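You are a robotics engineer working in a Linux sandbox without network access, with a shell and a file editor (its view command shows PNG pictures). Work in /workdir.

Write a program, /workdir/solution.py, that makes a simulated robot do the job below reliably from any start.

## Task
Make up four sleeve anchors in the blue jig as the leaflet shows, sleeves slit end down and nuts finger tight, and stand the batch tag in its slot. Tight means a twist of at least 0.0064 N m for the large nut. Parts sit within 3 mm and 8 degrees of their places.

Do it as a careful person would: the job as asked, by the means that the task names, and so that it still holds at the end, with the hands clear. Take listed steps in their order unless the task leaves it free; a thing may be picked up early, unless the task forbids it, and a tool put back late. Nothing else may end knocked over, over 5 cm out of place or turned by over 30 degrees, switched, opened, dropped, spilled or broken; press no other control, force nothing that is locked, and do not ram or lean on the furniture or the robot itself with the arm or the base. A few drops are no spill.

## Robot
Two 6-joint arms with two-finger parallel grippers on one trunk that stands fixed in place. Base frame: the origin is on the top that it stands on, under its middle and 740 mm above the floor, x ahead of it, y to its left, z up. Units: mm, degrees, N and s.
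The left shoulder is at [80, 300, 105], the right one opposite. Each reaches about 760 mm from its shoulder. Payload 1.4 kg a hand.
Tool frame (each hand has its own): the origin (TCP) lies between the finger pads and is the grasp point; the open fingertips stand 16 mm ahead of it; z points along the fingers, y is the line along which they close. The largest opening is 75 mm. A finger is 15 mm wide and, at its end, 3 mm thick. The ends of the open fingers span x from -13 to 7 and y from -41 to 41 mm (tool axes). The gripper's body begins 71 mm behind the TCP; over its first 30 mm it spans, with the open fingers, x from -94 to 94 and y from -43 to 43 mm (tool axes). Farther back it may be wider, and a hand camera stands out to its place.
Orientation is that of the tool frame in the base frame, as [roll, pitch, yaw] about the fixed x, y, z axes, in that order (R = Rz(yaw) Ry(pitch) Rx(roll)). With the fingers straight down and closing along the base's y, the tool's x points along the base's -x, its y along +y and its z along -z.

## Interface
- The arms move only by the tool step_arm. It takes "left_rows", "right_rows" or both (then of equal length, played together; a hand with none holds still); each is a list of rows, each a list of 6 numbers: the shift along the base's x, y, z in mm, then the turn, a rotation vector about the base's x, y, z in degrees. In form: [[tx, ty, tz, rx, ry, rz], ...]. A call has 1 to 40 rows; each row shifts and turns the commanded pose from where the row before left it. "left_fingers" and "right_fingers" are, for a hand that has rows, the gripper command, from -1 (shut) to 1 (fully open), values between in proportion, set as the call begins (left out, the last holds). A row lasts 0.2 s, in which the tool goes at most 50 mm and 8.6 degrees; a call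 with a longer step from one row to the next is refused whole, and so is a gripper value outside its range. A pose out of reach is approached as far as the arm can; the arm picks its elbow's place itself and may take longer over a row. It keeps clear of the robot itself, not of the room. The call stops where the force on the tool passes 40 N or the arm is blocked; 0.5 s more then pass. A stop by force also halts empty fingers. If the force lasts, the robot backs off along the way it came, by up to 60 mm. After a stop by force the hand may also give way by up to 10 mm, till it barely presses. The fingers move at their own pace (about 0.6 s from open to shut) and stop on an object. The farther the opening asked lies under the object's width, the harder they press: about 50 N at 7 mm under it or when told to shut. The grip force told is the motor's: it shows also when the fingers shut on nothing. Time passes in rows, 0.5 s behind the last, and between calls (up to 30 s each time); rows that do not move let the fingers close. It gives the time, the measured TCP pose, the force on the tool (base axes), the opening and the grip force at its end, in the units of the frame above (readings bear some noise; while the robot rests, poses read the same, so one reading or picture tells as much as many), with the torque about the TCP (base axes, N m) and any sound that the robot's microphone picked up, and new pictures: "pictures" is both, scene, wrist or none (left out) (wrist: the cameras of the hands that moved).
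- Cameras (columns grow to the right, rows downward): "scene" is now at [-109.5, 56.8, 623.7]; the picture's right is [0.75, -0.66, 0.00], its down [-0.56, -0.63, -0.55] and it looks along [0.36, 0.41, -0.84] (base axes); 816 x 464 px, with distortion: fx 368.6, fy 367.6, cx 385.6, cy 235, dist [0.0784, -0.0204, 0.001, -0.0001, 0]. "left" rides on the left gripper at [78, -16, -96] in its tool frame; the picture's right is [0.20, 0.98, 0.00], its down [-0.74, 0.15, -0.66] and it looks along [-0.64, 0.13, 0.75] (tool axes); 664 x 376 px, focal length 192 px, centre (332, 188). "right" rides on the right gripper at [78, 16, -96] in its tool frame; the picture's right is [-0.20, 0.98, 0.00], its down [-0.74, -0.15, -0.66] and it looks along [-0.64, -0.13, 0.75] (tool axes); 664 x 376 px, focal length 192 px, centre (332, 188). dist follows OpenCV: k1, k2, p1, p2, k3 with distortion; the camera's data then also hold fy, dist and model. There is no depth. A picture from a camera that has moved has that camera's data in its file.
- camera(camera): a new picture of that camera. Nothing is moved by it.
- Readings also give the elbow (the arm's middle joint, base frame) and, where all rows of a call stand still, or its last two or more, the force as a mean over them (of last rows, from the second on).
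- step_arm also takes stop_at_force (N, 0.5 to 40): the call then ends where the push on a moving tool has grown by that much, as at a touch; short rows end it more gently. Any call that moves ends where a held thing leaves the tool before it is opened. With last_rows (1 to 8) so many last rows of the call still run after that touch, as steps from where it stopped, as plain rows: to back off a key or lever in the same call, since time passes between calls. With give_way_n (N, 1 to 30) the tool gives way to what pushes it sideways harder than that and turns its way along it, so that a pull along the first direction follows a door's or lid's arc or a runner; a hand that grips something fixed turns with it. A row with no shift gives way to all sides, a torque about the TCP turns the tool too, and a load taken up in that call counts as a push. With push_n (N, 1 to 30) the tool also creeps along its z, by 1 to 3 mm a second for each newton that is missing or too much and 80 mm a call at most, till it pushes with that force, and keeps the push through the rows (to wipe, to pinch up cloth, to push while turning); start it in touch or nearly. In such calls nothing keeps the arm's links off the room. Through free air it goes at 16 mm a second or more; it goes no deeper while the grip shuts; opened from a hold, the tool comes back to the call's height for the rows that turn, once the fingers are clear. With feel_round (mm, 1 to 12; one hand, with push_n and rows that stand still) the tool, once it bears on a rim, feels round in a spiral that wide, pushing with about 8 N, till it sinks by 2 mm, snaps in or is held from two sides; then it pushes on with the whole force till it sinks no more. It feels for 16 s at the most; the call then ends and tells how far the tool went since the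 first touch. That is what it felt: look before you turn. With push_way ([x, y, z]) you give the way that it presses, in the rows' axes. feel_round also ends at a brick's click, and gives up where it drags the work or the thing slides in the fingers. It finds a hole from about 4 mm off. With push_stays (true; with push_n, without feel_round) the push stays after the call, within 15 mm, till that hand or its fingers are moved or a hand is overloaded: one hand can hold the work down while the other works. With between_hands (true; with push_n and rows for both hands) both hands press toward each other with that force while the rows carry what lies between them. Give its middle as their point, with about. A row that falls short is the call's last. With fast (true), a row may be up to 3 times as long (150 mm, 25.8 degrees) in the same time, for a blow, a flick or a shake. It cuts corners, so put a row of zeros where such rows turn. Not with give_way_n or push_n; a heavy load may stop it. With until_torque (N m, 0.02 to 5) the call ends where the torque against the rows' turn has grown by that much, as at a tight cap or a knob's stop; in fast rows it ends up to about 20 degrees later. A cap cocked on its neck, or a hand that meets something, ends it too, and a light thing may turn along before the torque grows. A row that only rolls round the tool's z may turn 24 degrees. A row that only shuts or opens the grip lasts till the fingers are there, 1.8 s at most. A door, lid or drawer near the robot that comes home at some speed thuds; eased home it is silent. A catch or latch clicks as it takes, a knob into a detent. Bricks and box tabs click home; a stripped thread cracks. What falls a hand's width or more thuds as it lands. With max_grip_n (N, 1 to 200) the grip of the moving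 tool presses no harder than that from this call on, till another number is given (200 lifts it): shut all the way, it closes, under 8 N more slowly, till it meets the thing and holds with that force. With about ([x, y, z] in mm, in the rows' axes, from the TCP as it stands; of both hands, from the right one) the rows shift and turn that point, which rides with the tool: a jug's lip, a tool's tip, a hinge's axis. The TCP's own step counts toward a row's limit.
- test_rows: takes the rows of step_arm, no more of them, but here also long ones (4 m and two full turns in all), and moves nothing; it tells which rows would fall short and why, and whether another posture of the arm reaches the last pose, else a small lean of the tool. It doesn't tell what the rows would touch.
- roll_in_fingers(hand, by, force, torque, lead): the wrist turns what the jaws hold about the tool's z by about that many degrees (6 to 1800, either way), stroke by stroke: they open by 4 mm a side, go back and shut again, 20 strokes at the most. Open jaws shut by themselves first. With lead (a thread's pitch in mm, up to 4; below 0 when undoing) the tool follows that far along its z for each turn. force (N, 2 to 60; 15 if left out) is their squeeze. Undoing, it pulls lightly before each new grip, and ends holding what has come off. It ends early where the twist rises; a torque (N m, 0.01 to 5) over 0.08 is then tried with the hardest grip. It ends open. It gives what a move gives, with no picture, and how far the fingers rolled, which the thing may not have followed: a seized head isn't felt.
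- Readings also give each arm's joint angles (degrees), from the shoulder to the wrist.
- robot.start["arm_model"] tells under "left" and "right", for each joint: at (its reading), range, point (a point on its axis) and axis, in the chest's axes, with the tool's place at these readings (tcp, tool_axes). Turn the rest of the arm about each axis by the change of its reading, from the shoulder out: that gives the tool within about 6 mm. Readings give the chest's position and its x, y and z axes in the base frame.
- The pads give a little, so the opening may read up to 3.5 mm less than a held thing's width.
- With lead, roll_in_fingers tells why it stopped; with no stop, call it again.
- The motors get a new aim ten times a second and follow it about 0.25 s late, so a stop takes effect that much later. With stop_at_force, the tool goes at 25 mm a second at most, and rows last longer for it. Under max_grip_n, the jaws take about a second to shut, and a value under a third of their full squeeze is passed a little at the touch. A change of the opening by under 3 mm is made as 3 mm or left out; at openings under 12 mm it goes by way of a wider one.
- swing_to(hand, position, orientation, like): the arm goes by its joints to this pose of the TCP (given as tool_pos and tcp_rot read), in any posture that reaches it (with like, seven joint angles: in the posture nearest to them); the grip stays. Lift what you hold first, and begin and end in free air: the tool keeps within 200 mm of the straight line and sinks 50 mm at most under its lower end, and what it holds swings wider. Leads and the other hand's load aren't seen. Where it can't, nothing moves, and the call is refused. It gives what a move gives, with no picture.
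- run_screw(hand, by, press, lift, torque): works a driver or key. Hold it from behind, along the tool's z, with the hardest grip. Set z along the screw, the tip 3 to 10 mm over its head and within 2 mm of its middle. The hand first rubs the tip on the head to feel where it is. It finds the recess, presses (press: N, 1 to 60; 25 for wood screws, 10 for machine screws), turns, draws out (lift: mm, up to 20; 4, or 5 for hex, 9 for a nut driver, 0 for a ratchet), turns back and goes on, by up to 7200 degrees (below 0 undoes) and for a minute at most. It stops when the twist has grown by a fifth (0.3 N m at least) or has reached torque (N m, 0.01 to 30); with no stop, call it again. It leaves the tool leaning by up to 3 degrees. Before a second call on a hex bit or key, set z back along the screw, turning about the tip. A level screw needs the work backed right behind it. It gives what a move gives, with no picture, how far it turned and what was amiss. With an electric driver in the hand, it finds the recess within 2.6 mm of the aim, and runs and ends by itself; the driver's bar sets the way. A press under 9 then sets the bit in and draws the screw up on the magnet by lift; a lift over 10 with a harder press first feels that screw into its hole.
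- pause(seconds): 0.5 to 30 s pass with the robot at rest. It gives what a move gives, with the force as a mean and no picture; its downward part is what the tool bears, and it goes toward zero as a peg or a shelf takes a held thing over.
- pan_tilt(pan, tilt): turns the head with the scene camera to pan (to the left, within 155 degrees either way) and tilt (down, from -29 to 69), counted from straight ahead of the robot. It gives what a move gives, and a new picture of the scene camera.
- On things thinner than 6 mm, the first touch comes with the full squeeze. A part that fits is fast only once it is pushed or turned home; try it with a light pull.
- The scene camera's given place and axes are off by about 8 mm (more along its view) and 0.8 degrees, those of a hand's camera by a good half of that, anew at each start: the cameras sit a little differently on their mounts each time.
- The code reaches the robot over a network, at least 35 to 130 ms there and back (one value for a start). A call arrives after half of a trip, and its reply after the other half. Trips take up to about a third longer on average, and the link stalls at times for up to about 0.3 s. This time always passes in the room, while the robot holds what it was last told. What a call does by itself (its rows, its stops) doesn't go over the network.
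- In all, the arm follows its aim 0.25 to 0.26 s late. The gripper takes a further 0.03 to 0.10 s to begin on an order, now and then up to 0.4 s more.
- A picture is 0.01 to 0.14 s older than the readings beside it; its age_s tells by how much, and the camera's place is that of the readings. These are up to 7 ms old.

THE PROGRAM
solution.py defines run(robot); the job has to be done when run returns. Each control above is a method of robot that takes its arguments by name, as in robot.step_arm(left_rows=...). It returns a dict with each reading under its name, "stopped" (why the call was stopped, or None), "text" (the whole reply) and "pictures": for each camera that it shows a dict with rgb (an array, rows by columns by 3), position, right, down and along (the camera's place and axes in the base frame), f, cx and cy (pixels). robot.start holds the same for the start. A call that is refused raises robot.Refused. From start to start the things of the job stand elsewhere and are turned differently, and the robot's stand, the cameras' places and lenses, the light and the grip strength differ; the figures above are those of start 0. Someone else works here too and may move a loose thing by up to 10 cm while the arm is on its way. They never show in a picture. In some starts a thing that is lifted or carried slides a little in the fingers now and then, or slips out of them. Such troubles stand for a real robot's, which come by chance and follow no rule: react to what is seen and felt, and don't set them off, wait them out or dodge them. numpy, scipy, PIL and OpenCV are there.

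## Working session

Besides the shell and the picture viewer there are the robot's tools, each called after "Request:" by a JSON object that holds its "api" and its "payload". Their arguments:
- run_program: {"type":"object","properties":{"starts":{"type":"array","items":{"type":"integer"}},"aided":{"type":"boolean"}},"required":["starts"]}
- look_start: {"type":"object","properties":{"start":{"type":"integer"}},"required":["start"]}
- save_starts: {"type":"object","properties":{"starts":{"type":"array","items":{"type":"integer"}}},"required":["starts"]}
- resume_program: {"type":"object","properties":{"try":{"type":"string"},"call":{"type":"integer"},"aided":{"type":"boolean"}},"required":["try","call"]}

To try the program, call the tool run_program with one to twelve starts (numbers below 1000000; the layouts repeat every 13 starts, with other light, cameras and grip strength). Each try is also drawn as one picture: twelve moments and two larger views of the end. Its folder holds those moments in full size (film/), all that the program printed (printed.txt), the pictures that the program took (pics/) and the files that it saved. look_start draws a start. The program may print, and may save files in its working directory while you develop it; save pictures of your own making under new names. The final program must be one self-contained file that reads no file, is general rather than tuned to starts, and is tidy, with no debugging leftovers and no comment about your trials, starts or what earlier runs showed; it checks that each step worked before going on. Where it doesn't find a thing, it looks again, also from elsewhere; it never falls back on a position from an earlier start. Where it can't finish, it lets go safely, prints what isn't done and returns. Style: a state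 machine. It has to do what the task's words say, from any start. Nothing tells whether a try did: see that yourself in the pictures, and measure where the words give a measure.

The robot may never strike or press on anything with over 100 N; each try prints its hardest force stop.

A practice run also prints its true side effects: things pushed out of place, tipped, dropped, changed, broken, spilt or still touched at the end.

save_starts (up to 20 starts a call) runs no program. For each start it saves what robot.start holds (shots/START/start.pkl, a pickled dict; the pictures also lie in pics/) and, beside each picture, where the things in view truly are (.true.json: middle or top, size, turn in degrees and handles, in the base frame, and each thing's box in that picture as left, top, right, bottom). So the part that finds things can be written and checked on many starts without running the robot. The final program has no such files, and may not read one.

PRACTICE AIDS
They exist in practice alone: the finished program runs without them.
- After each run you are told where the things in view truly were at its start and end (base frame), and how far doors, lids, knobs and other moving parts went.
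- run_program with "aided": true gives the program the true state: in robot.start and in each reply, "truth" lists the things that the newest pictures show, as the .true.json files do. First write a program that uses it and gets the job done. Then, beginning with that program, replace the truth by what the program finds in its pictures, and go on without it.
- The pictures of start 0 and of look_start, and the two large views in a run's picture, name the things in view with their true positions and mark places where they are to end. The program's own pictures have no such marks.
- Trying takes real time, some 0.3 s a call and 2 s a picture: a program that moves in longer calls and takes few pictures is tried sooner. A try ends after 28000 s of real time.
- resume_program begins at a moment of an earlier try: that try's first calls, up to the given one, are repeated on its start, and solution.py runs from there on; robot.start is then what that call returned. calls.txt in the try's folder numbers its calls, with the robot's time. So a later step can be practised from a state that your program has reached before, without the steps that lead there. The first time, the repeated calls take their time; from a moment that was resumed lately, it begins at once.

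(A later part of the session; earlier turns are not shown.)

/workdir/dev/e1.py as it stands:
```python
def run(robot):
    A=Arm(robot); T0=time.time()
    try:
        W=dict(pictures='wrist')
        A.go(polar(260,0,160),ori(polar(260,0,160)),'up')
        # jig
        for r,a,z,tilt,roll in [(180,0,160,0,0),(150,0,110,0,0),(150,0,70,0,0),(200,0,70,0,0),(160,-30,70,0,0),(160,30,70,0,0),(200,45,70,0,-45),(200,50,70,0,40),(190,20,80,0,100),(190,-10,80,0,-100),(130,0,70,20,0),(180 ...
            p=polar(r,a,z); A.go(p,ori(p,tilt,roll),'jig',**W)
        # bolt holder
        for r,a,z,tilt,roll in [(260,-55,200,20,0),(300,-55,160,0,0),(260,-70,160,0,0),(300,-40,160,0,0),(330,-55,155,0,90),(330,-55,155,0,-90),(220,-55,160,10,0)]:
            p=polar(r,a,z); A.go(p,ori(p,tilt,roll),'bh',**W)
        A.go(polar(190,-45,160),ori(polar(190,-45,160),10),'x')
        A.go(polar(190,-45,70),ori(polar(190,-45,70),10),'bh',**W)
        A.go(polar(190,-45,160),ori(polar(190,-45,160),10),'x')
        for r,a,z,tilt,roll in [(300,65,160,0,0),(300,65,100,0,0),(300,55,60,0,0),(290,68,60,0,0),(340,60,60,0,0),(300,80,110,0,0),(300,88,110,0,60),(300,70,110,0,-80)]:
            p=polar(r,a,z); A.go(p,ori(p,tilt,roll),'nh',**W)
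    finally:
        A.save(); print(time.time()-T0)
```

```bash
cd /workdir; cat runs/004*/printed.txt; ls runs/004*/pics | grep png | tr '\n' ' '
```

```text
up           t=1.8 cmd [320. 300. 160.] err [ 3.5 -2.5 -0.7] rot [-0.2 -0.1  0.1] q [ 0.3  8.1 88.1 83.7 89.8  0.4] F [ 2.7 -0.5  0.8] w 75.0  []
jig          t=3.6 cmd [240. 300. 160.] err [ 3.5 -0.7  1.4] rot [-0.2 -0.1  0.1] q [  0.   -9.3 104.8  84.4  89.8   0.1] F [ 0.8 -0.7  1.2] w 75.0  []
jig          t=5.3 cmd [210. 300. 110.] err [ 0.5 -0.3  2.1] rot [-0.2  0.3  0.1] q [ -0.1 -16.8 121.9  75.3  89.8   0. ] F [ 1.4 -0.9  1.6] w 75.0  []
jig          t=6.7 cmd [210. 300.  70.] err [ 1.1 -0.5  3.7] rot [-0.2 -0.3 -0. ] q [ -0.1 -16.3 130.2  65.8  89.8   0. ] F [-1.2  0.3  1.1] w 75.0  []
jig          t=8.1 cmd [260. 300.  70.] err [-4.5  0.  -0.6] rot [-0.2  0.4  0. ] q [ -0.2  -5.2 122.4  63.2  89.8  -0.1] F [-3.1  0.1 -1. ] w 75.0  []
jig          t=10.3 cmd [198.6 220.   70. ] err [ 1.9 -1.2  0.1] rot [-0.3 -0.1 -0.1] q [ 29.9 -13.4 128.9  64.3  89.8  -0.2] F [ 1.4 -1.6 -0.2] w 75.0  []
jig          t=13.3 cmd [198.6 380.   70. ] err [-0.1 -0.6 -0.1] rot [0.2 0.  0. ] q [-29.7 -14.  129.4  64.5  90.2   0.2] F [-0.3 -0.8 -0.1] w 75.0  []
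jig          t=16.6 cmd [201.4 441.4  70. ] err [ 0.2 -1.9  0.3] rot [-0.1  0.4  0.1] q [-36.9  -7.  123.7  63.6  90.1 -36.7] F [-1.  -2.4 -1.3] w 75.0  []
jig          t=20.6 cmd [188.6 453.2  70. ] err [ 2.   1.7 -0.3] rot [-0.1  0.1 -0.5] q [-56.6  -5.8 122.8  63.1  90.1  32.9] F [ 2.1  0.5 -0.2] w 75.0  []
jig          t=24.6 cmd [238.5 365.   80. ] err [1.3 3.5 1. ] rot [ 0.1 -0.6  0. ] q [-34.2 -18.1 129.8  67.7  89.8  85.7] F [1.1 1.  0.4] w 75.0  []
jig          t=26.6 cmd [247.1 267.   80. ] err [-1.6 83.4  1.6] rot [   0.5   -0.1 -105.7] q [-27.  -23.4 133.   69.9  89.9 117.3] F [ 1.3  0.4 -0.1] w 75.0  ['left hand out of reach, approached as far as the arm can: row 7 (row 7: joint 6 at its end (1 is at the shoulder); short by 5.0 mm and 4.0 degrees)']
jig          t=27.5 cmd [190. 300.  70.] err [54.6 51.3 11.5] rot [-26.    7.8 143. ] q [-27.6 -23.6 133.2  69.9  89.6 117.4] F [ 1.7 -0.7  1.4] w 75.0  ['left hand out of reach, approached as far as the arm can: row 1 (row 1: joint 6 at its end (1 is at the shoulder); short by 2.0 mm and 5.0 degrees)']
jig          t=28.3 cmd [240. 300. 200.] err [   5.    51.  -109.6] rot [-25.6   8.2 143.1] q [-27.5 -23.3 130.9  72.3  89.6 117.5] F [-1.6  0.2 -1.5] w 75.0  ['left hand out of reach, approached as far as the arm can: row 1 (row 1: joint 6 at its end (1 is at the shoulder); short by 11.0 mm and 0.0 degrees)']
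bh           t=29.7 cmd [209.1  87.  200. ] err [  48.1  215.  -110.2] rot [  18.   -25.4 -171.9] q [-12.6 -21.6 130.1  71.9  89.2 117.6] F [-1.3 -0.2 -1.1] w 75.0  ['left hand out of reach, approached as far as the arm can: row 4 (row 4: joint 6 at its end (1 is at the shoulder); short by 21.0 mm and 5.0 degrees)']
bh           t=30.6 cmd [232.1  54.3 160. ] err [ 25.7 247.1 -70. ] rot [  -0.6   -1.2 -175.1] q [-12.4 -21.4 129.9  72.   89.3 117.5] F [-2.1  0.6 -2.1] w 75.0  ['left hand out of reach, approached as far as the arm can: row 1 (row 1: joint 6 at its end (1 is at the shoulder); short by 14.0 mm and 5.0 degrees)']
bh           t=32.0 cmd [148.9  55.7 160. ] err [ 44.  246.2 -67. ] rot [   0.5   -0.8 -172.7] q [-20.8 -35.3 136.2  78.9  89.4  96.4] F [ 1.2 -1.1  1. ] w 75.0  ["left hand out of reach, approached as far as the arm can: row 4 (row 4: the arm would meet the robot's body; short by 12.0 mm and 2.0 degrees)"]
bh           t=33.6 cmd [289.8 107.2 160. ] err [-19.9 214.6 -71.1] rot [  0.3   1.4 174.6] q [-17.2 -18.1 128.   70.5  89.2 117.3] F [-1.6 -1.4 -0.1] w 75.0  ['left hand out of reach, approached as far as the arm can: row 5 (row 5: joint 6 at its end (1 is at the shoulder); short by 18.0 mm and 4.0 degrees)']
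bh           t=34.4 cmd [249.3  29.7 155. ] err [ 20.6 292.1 -66.1] rot [-0.5  1.  99.6] q [-17.3 -18.1 128.   70.5  89.2 117.3] F [-1.5 -0.9  0.2] w 75.0  ['left hand out of reach, approached as far as the arm can: row 1 (row 1: joint 6 at its end (1 is at the shoulder); short by 5.0 mm and 4.0 degrees)']
bh           t=41.5 cmd [249.3  29.7 155. ] err [ 27.  294.2 -64.7] rot [  0.7  -0.4 100.9] q [  1.9  -4.4 116.8  67.8  90.6 -42.2] F [1.6 1.  0.4] w 75.0  []
bh           t=45.7 cmd [186.2 119.8 160. ] err [ 26.2 295.2 -64.5] rot [-9.  14.5 98.1] q [-44.8  -6.1 117.9  70.2  80.9  -0.4] F [ 0.6 -0.8 -0.5] w 75.0  []
x            t=47.1 cmd [194.4 165.6 160. ] err [ 23.9 291.  -65.4] rot [-11.3  13.4  98.1] q [-52.    1.1 111.4  69.7  80.9   2.5] F [-1.2 -3.1 -1.3] w 75.0  []
bh           t=48.9 cmd [194.4 165.6  70. ] err [ 24.8 294.2 -28.9] rot [-11.2  12.4  99.1] q [-52.2   3.9 120.9  56.5  81.1   3.1] F [-0.7  0.6 28.7] w 74.5  []
x            t=50.8 cmd [194.4 165.6 160. ] err [ 24.7 293.1 -68.6] rot [-11.3  13.9  98.9] q [-52.1   2.  111.4  69.3  81.    3. ] F [ 0.8 -0.3 -1.1] w 75.0  []
nh           t=54.4 cmd [186.8 571.9 160. ] err [139.9 103.8 -62.8] rot [-1.2 -4.6 54. ] q [-60.6  50.6  38.6  87.7  86.6  58.6] F [2.6 2.6 1.4] w 75.0  ['left hand out of reach, approached as far as the arm can: row 15 (row 15: joint 4 at its end (1 is at the shoulder); short by 22.0 mm and 5.0 degrees)']
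nh           t=56.0 cmd [186.8 571.9 100. ] err [138.3 102.4 -70.7] rot [-2.  -3.5 54.1] q [-60.6  49.2  56.8  72.2  86.5  58.6] F [2.  4.3 1.1] w 75.0  []
nh           t=57.6 cmd [232.1 545.7  60. ] err [123.3 116.8 -40.2] rot [ 0.9 -4.2 55.6] q [-55.7  50.1  56.8  69.1  88.9  55. ] F [-2.8  2.8  9.8] w 75.0  []
nh           t=59.3 cmd [168.6 568.9  60. ] err [171.  104.7 -36.3] rot [ -3.2 -11.5  53.7] q [-61.   43.9  68.5  60.   81.3  61.5] F [ 4.7 -1.4  5.4] w 74.6  []
nh           t=60.9 cmd [230.  594.4  60. ] err [119.2  77.2 -42.6] rot [-6.3  1.5 55.4] q [-58.2  65.5  29.7  89.   85.5  57.1] F [-5.2 -7.   5.9] w 75.0  []
nh           t=63.1 cmd [112.1 595.4 110. ] err [139.7 102.9 -70.7] rot [-1.1 -4.  53.9] q [-70.6  42.7  66.   69.2  86.6  63.3] F [1.4 3.7 0.6] w 75.0  []
nh           t=66.0 cmd [ 70.5 599.8 110. ] err [145.6 102.8 -69.6] rot [ 2.7 -2.2 43.4] q [-74.   29.4  87.2  60.   90.  117.4] F [ 1.9  2.3 -0.3] w 75.0  ['left hand out of reach, approached as far as the arm can: row 11 (row 11: joint 6 at its end (1 is at the shoulder); short by 2.0 mm and 5.0 degrees)']
nh           t=71.0 cmd [162.6 581.9 110. ] err [121.5 110.8 -65.4] rot [-4.  -1.3 79.6] q [-62.4  60.2  32.7  87.4  86.1   7.2] F [-2.5 -1.  -0.1] w 75.0  ['left hand out of reach, approached as far as the arm can: row 22 (row 22: joint 4 at its end (1 is at the shoulder); short by 4.0 mm and 6.0 degrees)']
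46.43963313102722
000_left.png 000_right.png 000_scene.png 002_left.png 003_left.png 005_left.png 006_left.png 007_left.png 009_left.png 010_left.png 012_left.png 013_left.png 015_left.png 016_left.png 017_left.png 018_left.png 020_left.png 021_left.png 022_left.png 023_left.png 024_left.png 026_left.png 029_left.png 031_left.png 033_left.png 034_left.png 035_left.png 036_left.png 038_left.png 039_left.png 041_left.png 
```

```bash
cd /workdir; cat > dev/base0.py <<'EOF'
import numpy as np, pickle, time, cv2
from scipy.spatial.transform import Rotation as Rot
np.set_printoptions(precision=1,suppress=True,linewidth=200)
DOWN=np.diag([-1.,1,-1]); BASE=np.array([60.,300.])
def Rz(a): return Rot.from_euler('z',a,degrees=True).as_matrix()
def Ry(a): return Rot.from_euler('y',a,degrees=True).as_matrix()
def bearing(p): return np.degrees(np.arctan2(p[1]-BASE[1],p[0]-BASE[0]))
def ori(p,tilt=0,roll=0):
    return Rz(bearing(p))@Ry(-tilt)@Rz(roll)@DOWN
def polar(r,a,z): return np.array([60+r*np.cos(np.radians(a)),300+r*np.sin(np.radians(a)),z])
def angles(p,R): return Rot.from_matrix(Rz(-bearing(p))@R@DOWN).as_euler('YXZ',degrees=True)
class Arm:
    def __init__(s,robot):
        s.robot=robot; s.log=[]; s.take(robot.start,'start'); s.cp,s.cR=s.p.copy(),s.R.copy()
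    def take(s,r,tag=''):
        s.r=r; s.p=np.array(r['left_tool_pos']); s.R=Rot.from_euler('xyz',r['left_tcp_rot'],degrees=True).as_matrix()
        d=dict(r); d['tag']=tag; d['cmd']=(getattr(s,'cp',s.p).copy(),getattr(s,'cR',s.R).copy()); s.log.append(d)
        return r
    def go(s,p,R,tag='',step=25,turn=7,settle=2,**kw):
        p=np.array(p,float)
        a0,a1=bearing(s.cp),bearing(p); r0,r1=np.linalg.norm(s.cp[:2]-BASE),np.linalg.norm(p[:2]-BASE)
        e0,e1=angles(s.cp,s.cR),angles(p,R)
        d=np.linalg.norm([r1-r0,p[2]-s.cp[2],np.radians(a1-a0)*max(r0,r1)])
        n=int(max(1,np.ceil(d/step),np.ceil((abs(a1-a0+e1[2]-e0[2])+np.linalg.norm((e1-e0)[:2]))/turn)))
        rows=[]; pp,RR=s.cp,s.cR
        for i in range(1,n+1):
            t=i/n; a=a0+(a1-a0)*t
            q=polar(r0+(r1-r0)*t,a,s.cp[2]+(p[2]-s.cp[2])*t); Q=Rz(a)@Rot.from_euler('YXZ',e0+(e1-e0)*t,degrees=True).as_matrix()@DOWN
            rows.append([float(v) for v in np.r_[q-pp,np.degrees(Rot.from_matrix(Q@RR.T).as_rotvec())]]); pp,RR=q,Q
        rows+=[[0]*6]*settle
        s.cp,s.cR=p,R
        while len(rows)>40:
            s.robot.step_arm(left_rows=rows[:40]); rows=rows[40:]
        r=s.take(s.robot.step_arm(left_rows=rows,**kw),tag)
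        e=np.degrees(Rot.from_matrix(s.R@R.T).as_rotvec())
        bad=[l for l in r['text'].split('\n') if 'reach' in l]
        print(f"{tag:6s} t={r['time']:.1f} cmd {p} err {s.p-p} rot {e} q {np.array(r['left_joint angles'])[[0,1,3,4,5,6]]} F {np.array(r['left_ft_force'])} w {r['left_gripper_width']} {r['stopped'] or ''}", bad or '')
        if bad or r['stopped']: s.cp,s.cR=s.p.copy(),s.R.copy()
        return r
    def save(s):
        pickle.dump(s.log,open('log.pkl','wb')); print('\n'*300)
EOF
cat dev/base0.py dev/e1.py > solution.py
cat > dev/sheet.py <<'EOF'
import sys,pickle,cv2,numpy as np,glob
def load(run):
    d=sorted(glob.glob(f'/workdir/runs/{run}*'))[0]
    return pickle.load(open(d+'/log.pkl','rb'))
def sheet(ims,out,cols=2,labels=None):
    ims=[i.copy() for i in ims]
    if labels:
        for i,l in zip(ims,labels): cv2.putText(i,str(l),(4,16),0,0.5,(255,255,0),1)
    while len(ims)%cols: ims.append(np.zeros_like(ims[0]))
    cv2.imwrite(out,np.vstack([np.hstack(ims[j:j+cols]) for j in range(0,len(ims),cols)])[:,:,::-1])
if __name__=='__main__':
    L=load(sys.argv[1]); idx=eval(sys.argv[2]); cam=sys.argv[3] if len(sys.argv)>3 else 'left'
    idx=[i for i in idx if i<len(L) and cam in L[i].get('pictures',{})]
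    sheet([L[i]['pictures'][cam]['rgb'] for i in idx],'/workdir/tmp/a.png',3 if len(idx)>6 else 2,[f"{i} {L[i]['tag']}" for i in idx])
EOF
```

```text
(no output)
```

Request:
{"api": "run_program", "payload": {"starts": [1], "aided": true}}

```text
start 1: the program ran to its end; ended at 85 s after 31 calls; force stops 0; side effects: none; picture: runs/005_start1/film.png
truly, at the start (base frame, mm): long anchor bolt middle [330.0, 58.0, 58.0], turned 115.0 degrees; long slit sleeve middle [355.0, 3.0, 46.0], turned 125.0 degrees; large washer middle [356.0, 565.0, 24.0], turned 93.0 degrees; long anchor bolt middle [280.0, 34.0, 58.0], turned 115.0 degrees; long slit sleeve middle [305.0, -20.0, 46.0], turned 90.0 degrees; large washer middle [300.0, 562.0, 24.0], turned 93.0 degrees; long anchor bolt middle [229.0, 11.0, 58.0], turned 115.0 degrees; long slit sleeve middle [254.0, -44.0, 46.0], turned 150.0 degrees; large washer middle [244.0, 560.0, 24.0], turned 93.0 degrees; long anchor bolt middle [178.0, -12.0, 58.0], turned 115.0 degrees; long slit sleeve middle [203.0, -67.0, 46.0], turned 115.0 degrees; large washer middle [188.0, 557.0, 24.0], turned 93.0 degrees; batch tag middle [129.0, 582.0, 42.0], turned 93.0 degrees; large nut middle [353.0, 621.0, 19.0], turned 93.0 degrees; large nut middle [297.0, 618.0, 19.0], turned 106.0 degrees; large nut middle [241.0, 615.0, 19.0], turned 119.0 degrees
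truly, at the end (base frame, mm): long anchor bolt middle [330.0, 58.0, 58.0], turned 115.0 degrees; long slit sleeve middle [355.0, 3.0, 46.0], turned 125.0 degrees; large washer middle [356.0, 565.0, 24.0], turned 93.0 degrees; long anchor bolt middle [280.0, 34.0, 58.0], turned 115.0 degrees; long slit sleeve middle [305.0, -20.0, 46.0], turned 90.0 degrees; large washer middle [300.0, 562.0, 24.0], turned 93.0 degrees; long anchor bolt middle [229.0, 11.0, 58.0], turned 115.0 degrees; long slit sleeve middle [254.0, -44.0, 46.0], turned 150.0 degrees; large washer middle [244.0, 560.0, 24.0], turned 93.0 degrees; long anchor bolt middle [178.0, -12.0, 58.0], turned 115.0 degrees; long slit sleeve middle [203.0, -67.0, 46.0], turned 115.0 degrees; large washer middle [188.0, 557.0, 24.0], turned 93.0 degrees; batch tag middle [126.0, 582.0, 42.0], turned 93.0 degrees; large nut middle [353.0, 621.0, 19.0], turned 93.0 degrees; large nut middle [297.0, 618.0, 19.0], turned 106.0 degrees; large nut middle [241.0, 615.0, 19.0], turned 119.0 degrees
.0  
bh     t=43.3 cmd [289.8 107.2 160. ] err [-1.3  1.3  0. ] rot [ 0.  -0.4  0.6] q [40.1 15.8 78.5 85.4 90.3  0.6] F [-2.2  0.9 -1.4] w 75.0  
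bh     t=46.5 cmd [249.3  29.7 155. ] err [ 2.1  2.8 -4.7] rot [0.7 0.4 0.3] q [46.9 14.2 82.8 83.8 90.2 82.2] F [ 2.1 -2.   0.4] w 75.0  
bh     t=52.8 cmd [249.3  29.7 155. ] err [ 1.2  1.3 -3. ] rot [0.2 0.2 1. ] q [ 62.3  14.   82.6  83.6  90.  -81.7] F [ 0.8 -3.   0.7] w 75.0  
bh     t=56.8 cmd [186.2 119.8 160. ] err [-0.4  0.7 -1.7] rot [ 0.1 -0.2  0.1] q [ 55.1 -10.6 105.7  74.9  90.2   0.2] F [ 1.6 -3.2  2.2] w 75.0  
x      t=58.2 cmd [194.4 165.6 160. ] err [ 1.5 -1.5 -1.7] rot [-0.1 -0.6  0.4] q [ 45.2 -16.9 110.4  76.   90.4   0.5] F [ 0.  -1.6  1. ] w 75.0  
bh     t=60.1 cmd [194.4 165.6  70. ] err [0.5 0.7 1.5] rot [-0.1 -0.6  0.6] q [ 45.  -17.6 130.7  56.4  90.4   0.5] F [-0.4 -0.4  0.5] w 75.0  
x      t=61.9 cmd [194.4 165.6 160. ] err [-0.3  2.1 -3.2] rot [-0.  -0.4  0.4] q [ 44.9 -17.5 111.1  76.1  90.4   0.2] F [-0.7  1.3 -1.6] w 75.0  
nh     t=67.7 cmd [186.8 571.9 160. ] err [-0.5 -0.6 -0.3] rot [0.4 0.2 0.5] q [-64.9  16.2  78.1  85.5  90.4   0.6] F [-1.3 -3.2 -1.9] w 75.0  
nh     t=69.3 cmd [186.8 571.9 100. ] err [-0.1  1.3  0.7] rot [0.2 0.4 0.4] q [-65.   16.1  91.6  72.2  90.4   0.4] F [0.3 1.  0.2] w 75.0  
nh     t=71.0 cmd [232.1 545.7  60. ] err [0.  0.8 2.5] rot [ 0.7 -0.1  0.4] q [-54.9  16.7  99.6  63.1  90.3   0.5] F [-1.   0.2  0.9] w 75.0  
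nh     t=72.6 cmd [168.6 568.9  60. ] err [ 0.9  1.5 -2. ] rot [-0.1  0.2  0.5] q [-67.9  15.8 102.   62.4  90.1   0.5] F [ 1.5  2.4 -1. ] w 74.9  
nh     t=74.2 cmd [230.  594.4  60. ] err [-1.   0.8 -0.3] rot [ 0.7 -0.   0.7] q [-60.2  25.4  88.2  65.8  90.3   0.5] F [-2.3 -2.6 -1.1] w 75.0  
nh     t=76.5 cmd [112.1 595.4 110. ] err [ 0.6  3.5 -5. ] rot [0.1 0.3 0.2] q [-79.9  16.7  90.   73.4  90.3   0.3] F [0.6 1.9 0.4] w 75.0  
nh     t=79.5 cmd [ 70.5 599.8 110. ] err [ 0.5  0.9 -3.5] rot [-0.4  0.3 -0.1] q [-94.5  12.   95.4  72.9  90.3  53.5] F [0.6 2.1 0.8] w 75.0  
nh     t=85.1 cmd [162.6 581.9 110. ] err [-1.3  2.2 -3.2] rot [-0.3  0.1  0.7] q [-62.4   9.2  98.8  72.3  90.  -71.7] F [0.4 2.4 1.2] w 75.0  













































































































































































































































































































54.330217123031616
```

```bash
cd /workdir; grep . runs/005*/printed.txt; python3 dev/sheet.py 005 "range(2,14)"
```

```text
up     t=1.8 cmd [320. 300. 160.] err [ 3.5 -2.5 -0.7] rot [-0.2 -0.1  0.1] q [ 0.3  8.1 88.1 83.7 89.8  0.4] F [ 2.7 -0.5  0.8] w 75.0  
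jig    t=3.6 cmd [240. 300. 160.] err [ 3.5 -0.7  1.4] rot [-0.2 -0.1  0.1] q [  0.   -9.3 104.8  84.4  89.8   0.1] F [ 0.8 -0.7  1.2] w 75.0  
jig    t=5.3 cmd [210. 300. 110.] err [ 0.5 -0.3  2.1] rot [-0.2  0.3  0.1] q [ -0.1 -16.8 121.9  75.3  89.8   0. ] F [ 1.4 -0.9  1.6] w 75.0  
jig    t=6.7 cmd [210. 300.  70.] err [ 1.1 -0.5  3.7] rot [-0.2 -0.3 -0. ] q [ -0.1 -16.3 130.2  65.8  89.8   0. ] F [-1.2  0.3  1.1] w 75.0  
jig    t=8.1 cmd [260. 300.  70.] err [-4.5  0.  -0.6] rot [-0.2  0.4  0. ] q [ -0.2  -5.2 122.4  63.2  89.8  -0.1] F [-3.1  0.1 -1. ] w 75.0  
jig    t=10.3 cmd [198.6 220.   70. ] err [ 1.9 -1.2  0.1] rot [-0.3 -0.1 -0.1] q [ 29.9 -13.4 128.9  64.3  89.8  -0.2] F [ 1.4 -1.6 -0.2] w 75.0  
jig    t=13.1 cmd [198.6 380.   70. ] err [ 0.5 -1.1 -0.2] rot [ 0.3  0.1 -0.1] q [-29.4 -13.9 129.4  64.5  90.3   0.5] F [-0.4 -0.7  0. ] w 75.0  
jig    t=15.2 cmd [201.4 441.4  70. ] err [-1.2 -0.8  0.2] rot [-0.2  0.4  0. ] q [-37.3  -7.1 123.8  63.7  90.  -37.4] F [-2.4 -2.8 -2.2] w 75.0  
jig    t=18.9 cmd [188.6 453.2  70. ] err [ 1.   0.8 -0.2] rot [ 0.1  0.1 -0.4] q [-56.6  -6.3 123.2  63.   90.2  33. ] F [ 1.7 -0.1 -0.2] w 75.0  
jig    t=20.9 cmd [238.5 365.   80. ] err [1.9 1.6 1.7] rot [ 0.1 -0.3  0. ] q [-33.6 -17.9 129.5  68.1  89.8  86.4] F [1.1 1.2 0.5] w 75.0  
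jig    t=28.5 cmd [247.1 267.   80. ] err [ 2.2 -0.6  1.1] rot [-0.4 -0.3  0.6] q [ 23.  -18.  129.6  67.9  89.8 -86.4] F [ 1.9 -0.7 -0.1] w 75.0  
jig    t=31.8 cmd [190. 300.  70.] err [ 21.3 -11.3   4.8] rot [ 10.3   6.8 -38.4] q [ 13.8 -30.8 137.9  60.5  92.  -26.2] F [-0.3 -0.6  0.3] w 75.0  ["left hand out of reach, approached as far as the arm can: row 13 (row 13: the arm would meet the robot's body; short by 3.0 mm and 5.0 degrees)"]
jig    t=34.2 cmd [240. 300. 200.] err [ 0.   2.4 -3.4] rot [ 0.3 -0.   0. ] q [ -0.5 -25.7 107.5  78.3  90.1  -0.5] F [-0.6 -1.7 -2.5] w 75.0  
bh     t=37.4 cmd [209.1  87.  200. ] err [-0.9  3.4 -1.6] rot [0.3 0.2 0.4] q [54.8 -9.5 96.2 73.7 90.1  0.1] F [-1.1  2.  -2.2] w 75.0  
bh     t=39.0 cmd [232.1  54.3 160. ] err [-1.   2.  -2.2] rot [ 0.  -0.4  0.2] q [55.1 15.8 79.1 85.  90.3  0.3] F [-1.9  2.5 -1.5] w 75.0  
bh     t=40.9 cmd [148.9  55.7 160. ] err [ 1.4  1.2 -1.4] rot [ 0.4 -0.1  0.5] q [69.7  7.5 89.  83.8 90.2  0.2] F [ 0.8 -2.2  1.5] w 75.0  
bh     t=43.3 cmd [289.8 107.2 160. ] err [-1.3  1.3  0. ] rot [ 0.  -0.4  0.6] q [40.1 15.8 78.5 85.4 90.3  0.6] F [-2.2  0.9 -1.4] w 75.0  
bh     t=46.5 cmd [249.3  29.7 155. ] err [ 2.1  2.8 -4.7] rot [0.7 0.4 0.3] q [46.9 14.2 82.8 83.8 90.2 82.2] F [ 2.1 -2.   0.4] w 75.0  
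bh     t=52.8 cmd [249.3  29.7 155. ] err [ 1.2  1.3 -3. ] rot [0.2 0.2 1. ] q [ 62.3  14.   82.6  83.6  90.  -81.7] F [ 0.8 -3.   0.7] w 75.0  
bh     t=56.8 cmd [186.2 119.8 160. ] err [-0.4  0.7 -1.7] rot [ 0.1 -0.2  0.1] q [ 55.1 -10.6 105.7  74.9  90.2   0.2] F [ 1.6 -3.2  2.2] w 75.0  
x      t=58.2 cmd [194.4 165.6 160. ] err [ 1.5 -1.5 -1.7] rot [-0.1 -0.6  0.4] q [ 45.2 -16.9 110.4  76.   90.4   0.5] F [ 0.  -1.6  1. ] w 75.0  
bh     t=60.1 cmd [194.4 165.6  70. ] err [0.5 0.7 1.5] rot [-0.1 -0.6  0.6] q [ 45.  -17.6 130.7  56.4  90.4   0.5] F [-0.4 -0.4  0.5] w 75.0  
x      t=61.9 cmd [194.4 165.6 160. ] err [-0.3  2.1 -3.2] rot [-0.  -0.4  0.4] q [ 44.9 -17.5 111.1  76.1  90.4   0.2] F [-0.7  1.3 -1.6] w 75.0  
nh     t=67.7 cmd [186.8 571.9 160. ] err [-0.5 -0.6 -0.3] rot [0.4 0.2 0.5] q [-64.9  16.2  78.1  85.5  90.4   0.6] F [-1.3 -3.2 -1.9] w 75.0  
nh     t=69.3 cmd [186.8 571.9 100. ] err [-0.1  1.3  0.7] rot [0.2 0.4 0.4] q [-65.   16.1  91.6  72.2  90.4   0.4] F [0.3 1.  0.2] w 75.0  
nh     t=71.0 cmd [232.1 545.7  60. ] err [0.  0.8 2.5] rot [ 0.7 -0.1  0.4] q [-54.9  16.7  99.6  63.1  90.3   0.5] F [-1.   0.2  0.9] w 75.0  
nh     t=72.6 cmd [168.6 568.9  60. ] err [ 0.9  1.5 -2. ] rot [-0.1  0.2  0.5] q [-67.9  15.8 102.   62.4  90.1   0.5] F [ 1.5  2.4 -1. ] w 74.9  
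nh     t=74.2 cmd [230.  594.4  60. ] err [-1.   0.8 -0.3] rot [ 0.7 -0.   0.7] q [-60.2  25.4  88.2  65.8  90.3   0.5] F [-2.3 -2.6 -1.1] w 75.0  
nh     t=76.5 cmd [112.1 595.4 110. ] err [ 0.6  3.5 -5. ] rot [0.1 0.3 0.2] q [-79.9  16.7  90.   73.4  90.3   0.3] F [0.6 1.9 0.4] w 75.0  
nh     t=79.5 cmd [ 70.5 599.8 110. ] err [ 0.5  0.9 -3.5] rot [-0.4  0.3 -0.1] q [-94.5  12.   95.4  72.9  90.3  53.5] F [0.6 2.1 0.8] w 75.0  
nh     t=85.1 cmd [162.6 581.9 110. ] err [-1.3  2.2 -3.2] rot [-0.3  0.1  0.7] q [-62.4   9.2  98.8  72.3  90.  -71.7] F [0.4 2.4 1.2] w 75.0  
54.330217123031616
```

View /workdir/tmp/a.png

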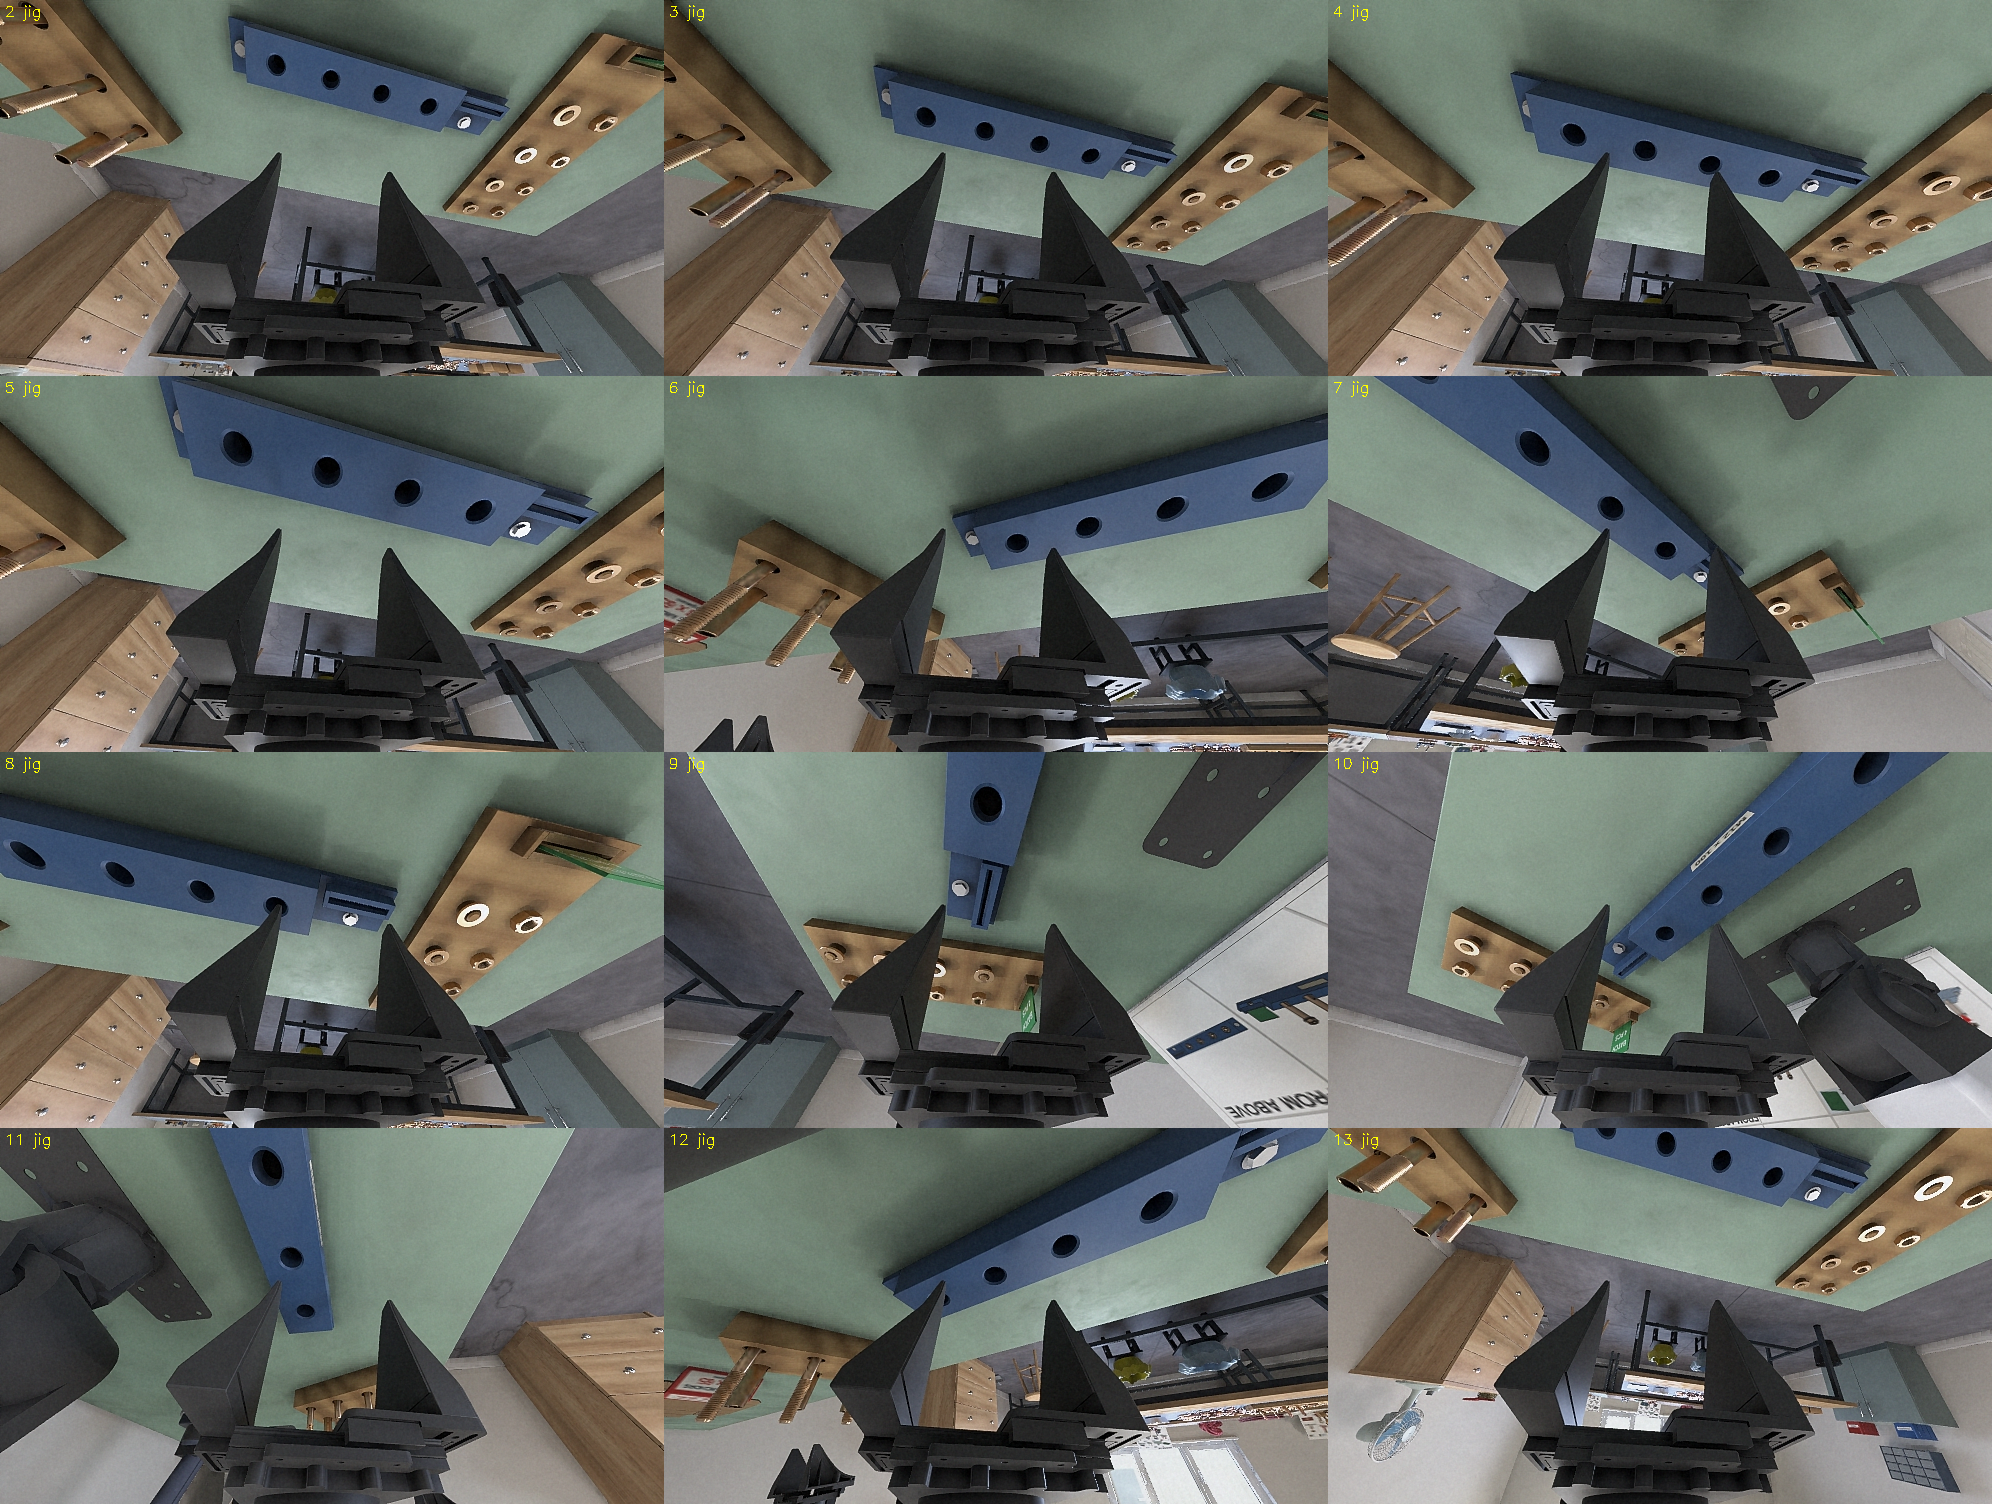

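```bash
cd /workdir; python3 dev/sheet.py 005 "[14,15,18,19,20,22,24,25,26,27,29,30]"
```

```text
(no output)
```

View /workdir/tmp/a.png

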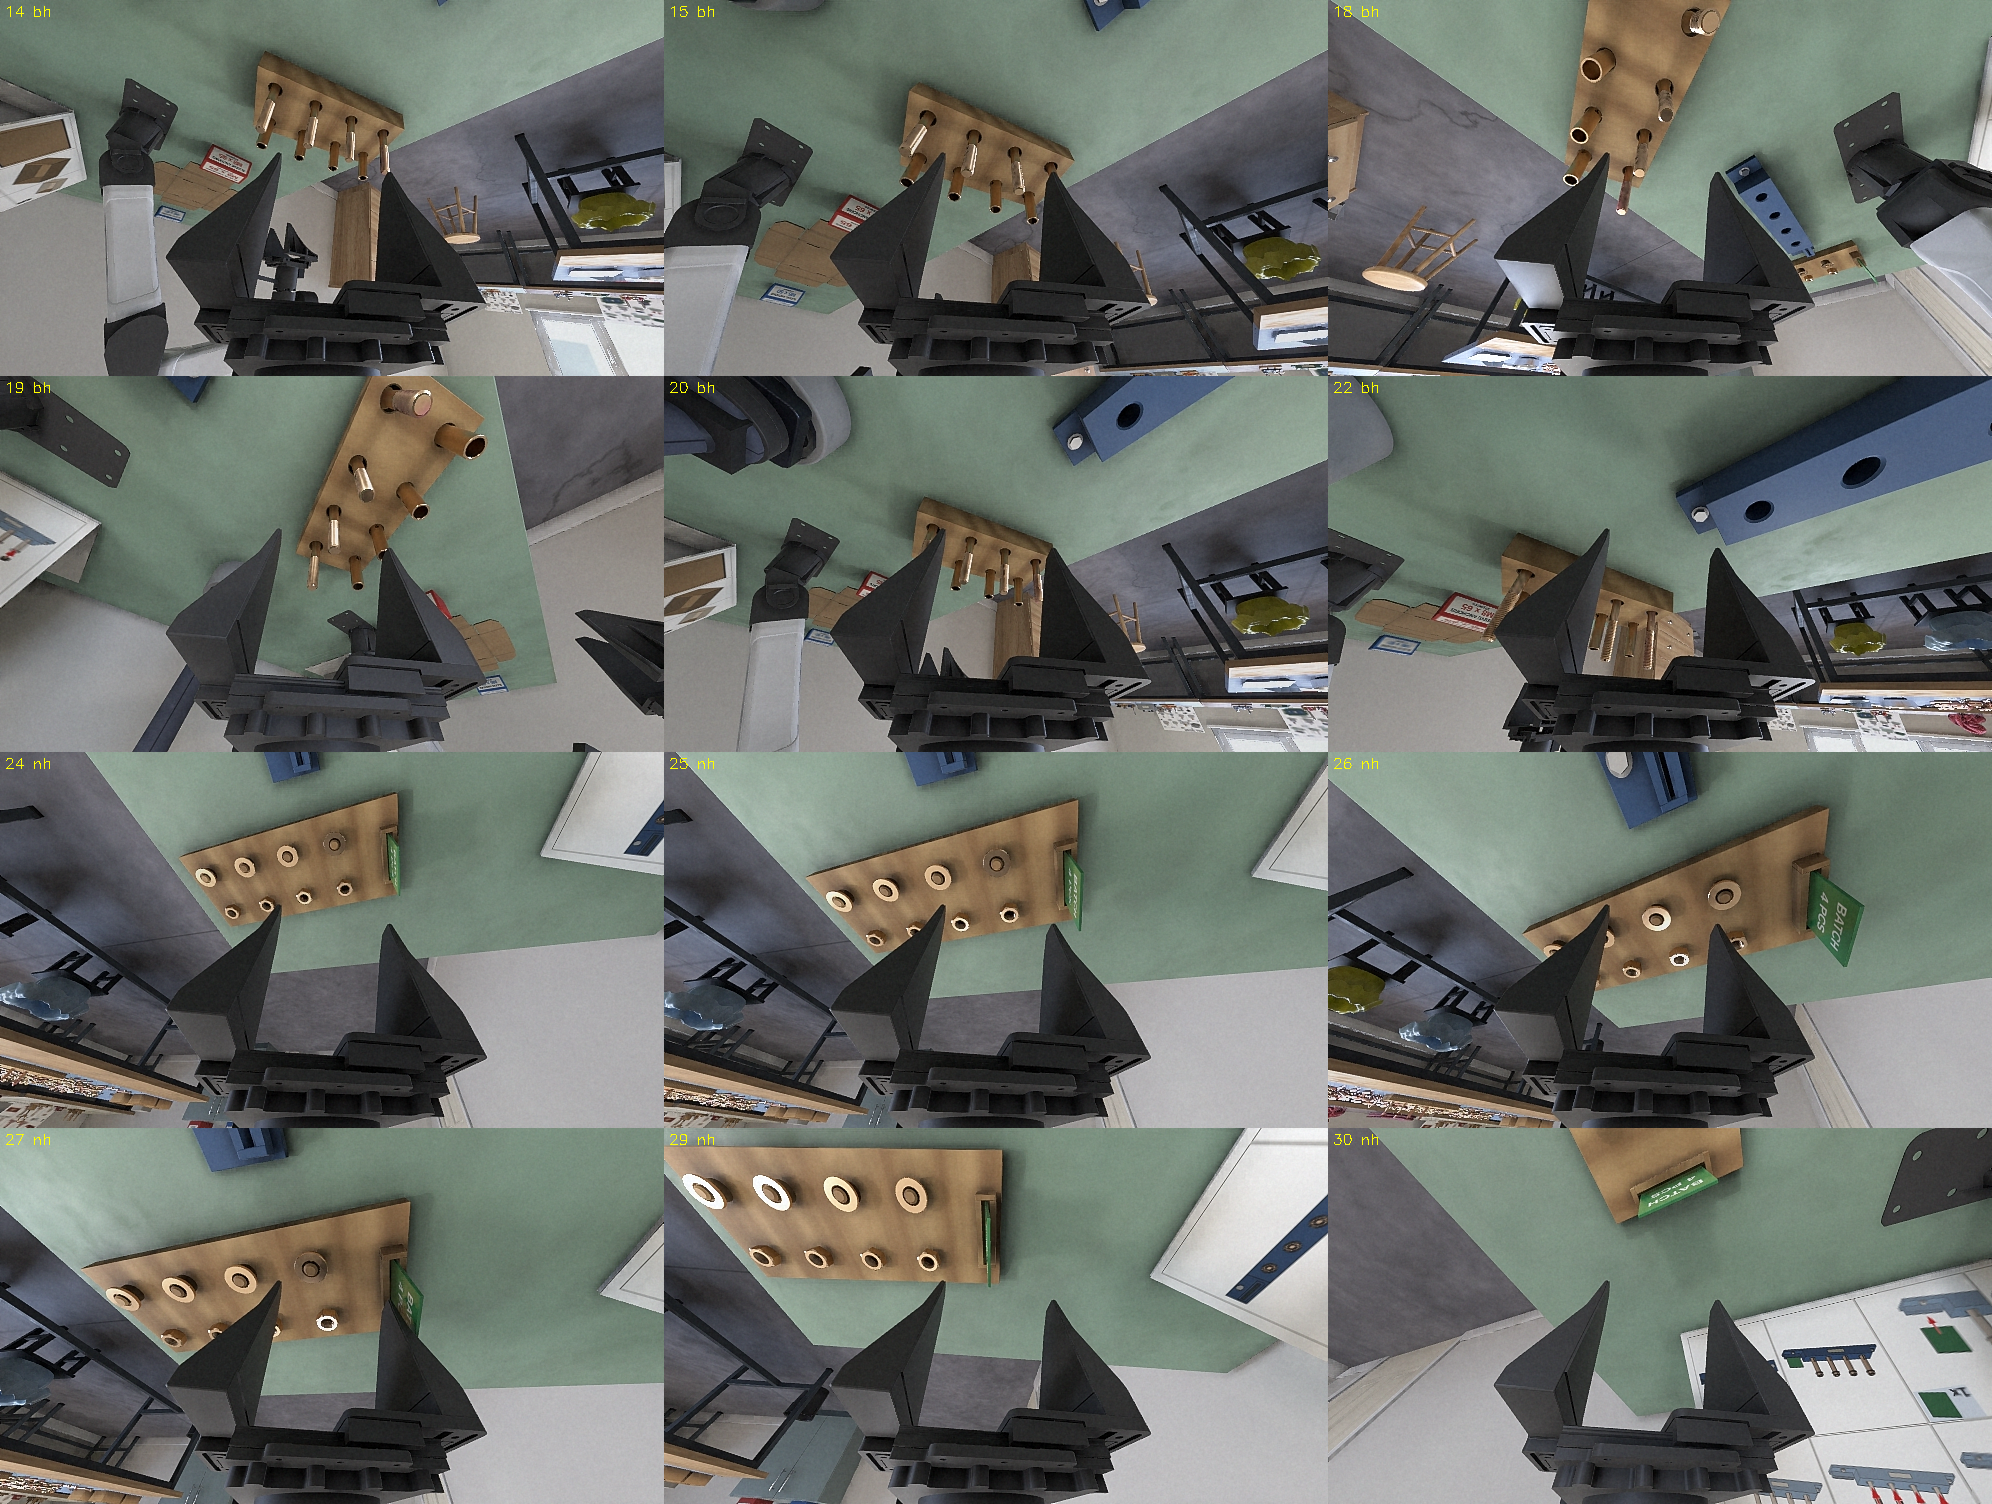

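```bash
cd /workdir; python3 -c "
import sys; sys.path.insert(0,'dev')
from sheet import *
L=load('005')
seen={}
for d in L:
    for t in d.get('truth',[]):
        if 'holder' in t['name'] or t['name'] not in seen: seen[t['name']]=t
for k,v in seen.items():
    if 'tray' not in k: print({a:b for a,b in v.items() if a!='box'})
def z(i,x,y,w=160,h=110,s=5): return cv2.resize(L[i]['pictures']['left']['rgb'][y:y+h,x:x+w],None,fx=s,fy=s,interpolation=cv2.INTER_CUBIC)
sheet([z(8,270,105),z(9,240,80),z(19,340,0),z(8,420,110),z(5,290,60),z(26,420,90)],'tmp/a.png')
"
```

```text
{'name': 'long anchor bolt', 'centre': [330.0, 58.0, 58.0], 'size': [16.0, 16.0, 100.0], 'yaw': 115.0, 'tilt': 0, 'foot_top_z': [8.0, 108.0]}
{'name': 'long slit sleeve', 'centre': [355.0, 3.0, 46.0], 'size': [16.0, 16.0, 76.0], 'yaw': 125.0, 'tilt': 0, 'foot_top_z': [8.0, 84.0]}
{'name': 'large washer', 'centre': [356.0, 565.0, 24.0], 'size': [24.0, 24.0, 2.0], 'yaw': 93.0, 'tilt': 0, 'foot_top_z': [23.0, 26.0]}
{'name': 'batch tag', 'centre': [129.0, 582.0, 42.0], 'size': [50.0, 2.0, 56.0], 'yaw': 93.0, 'tilt': 0, 'foot_top_z': [14.0, 70.0]}
{'name': 'large nut', 'centre': [353.0, 621.0, 19.0], 'size': [19.0, 22.0, 10.0], 'yaw': 93.0, 'tilt': 0, 'foot_top_z': [14.0, 24.0]}
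```

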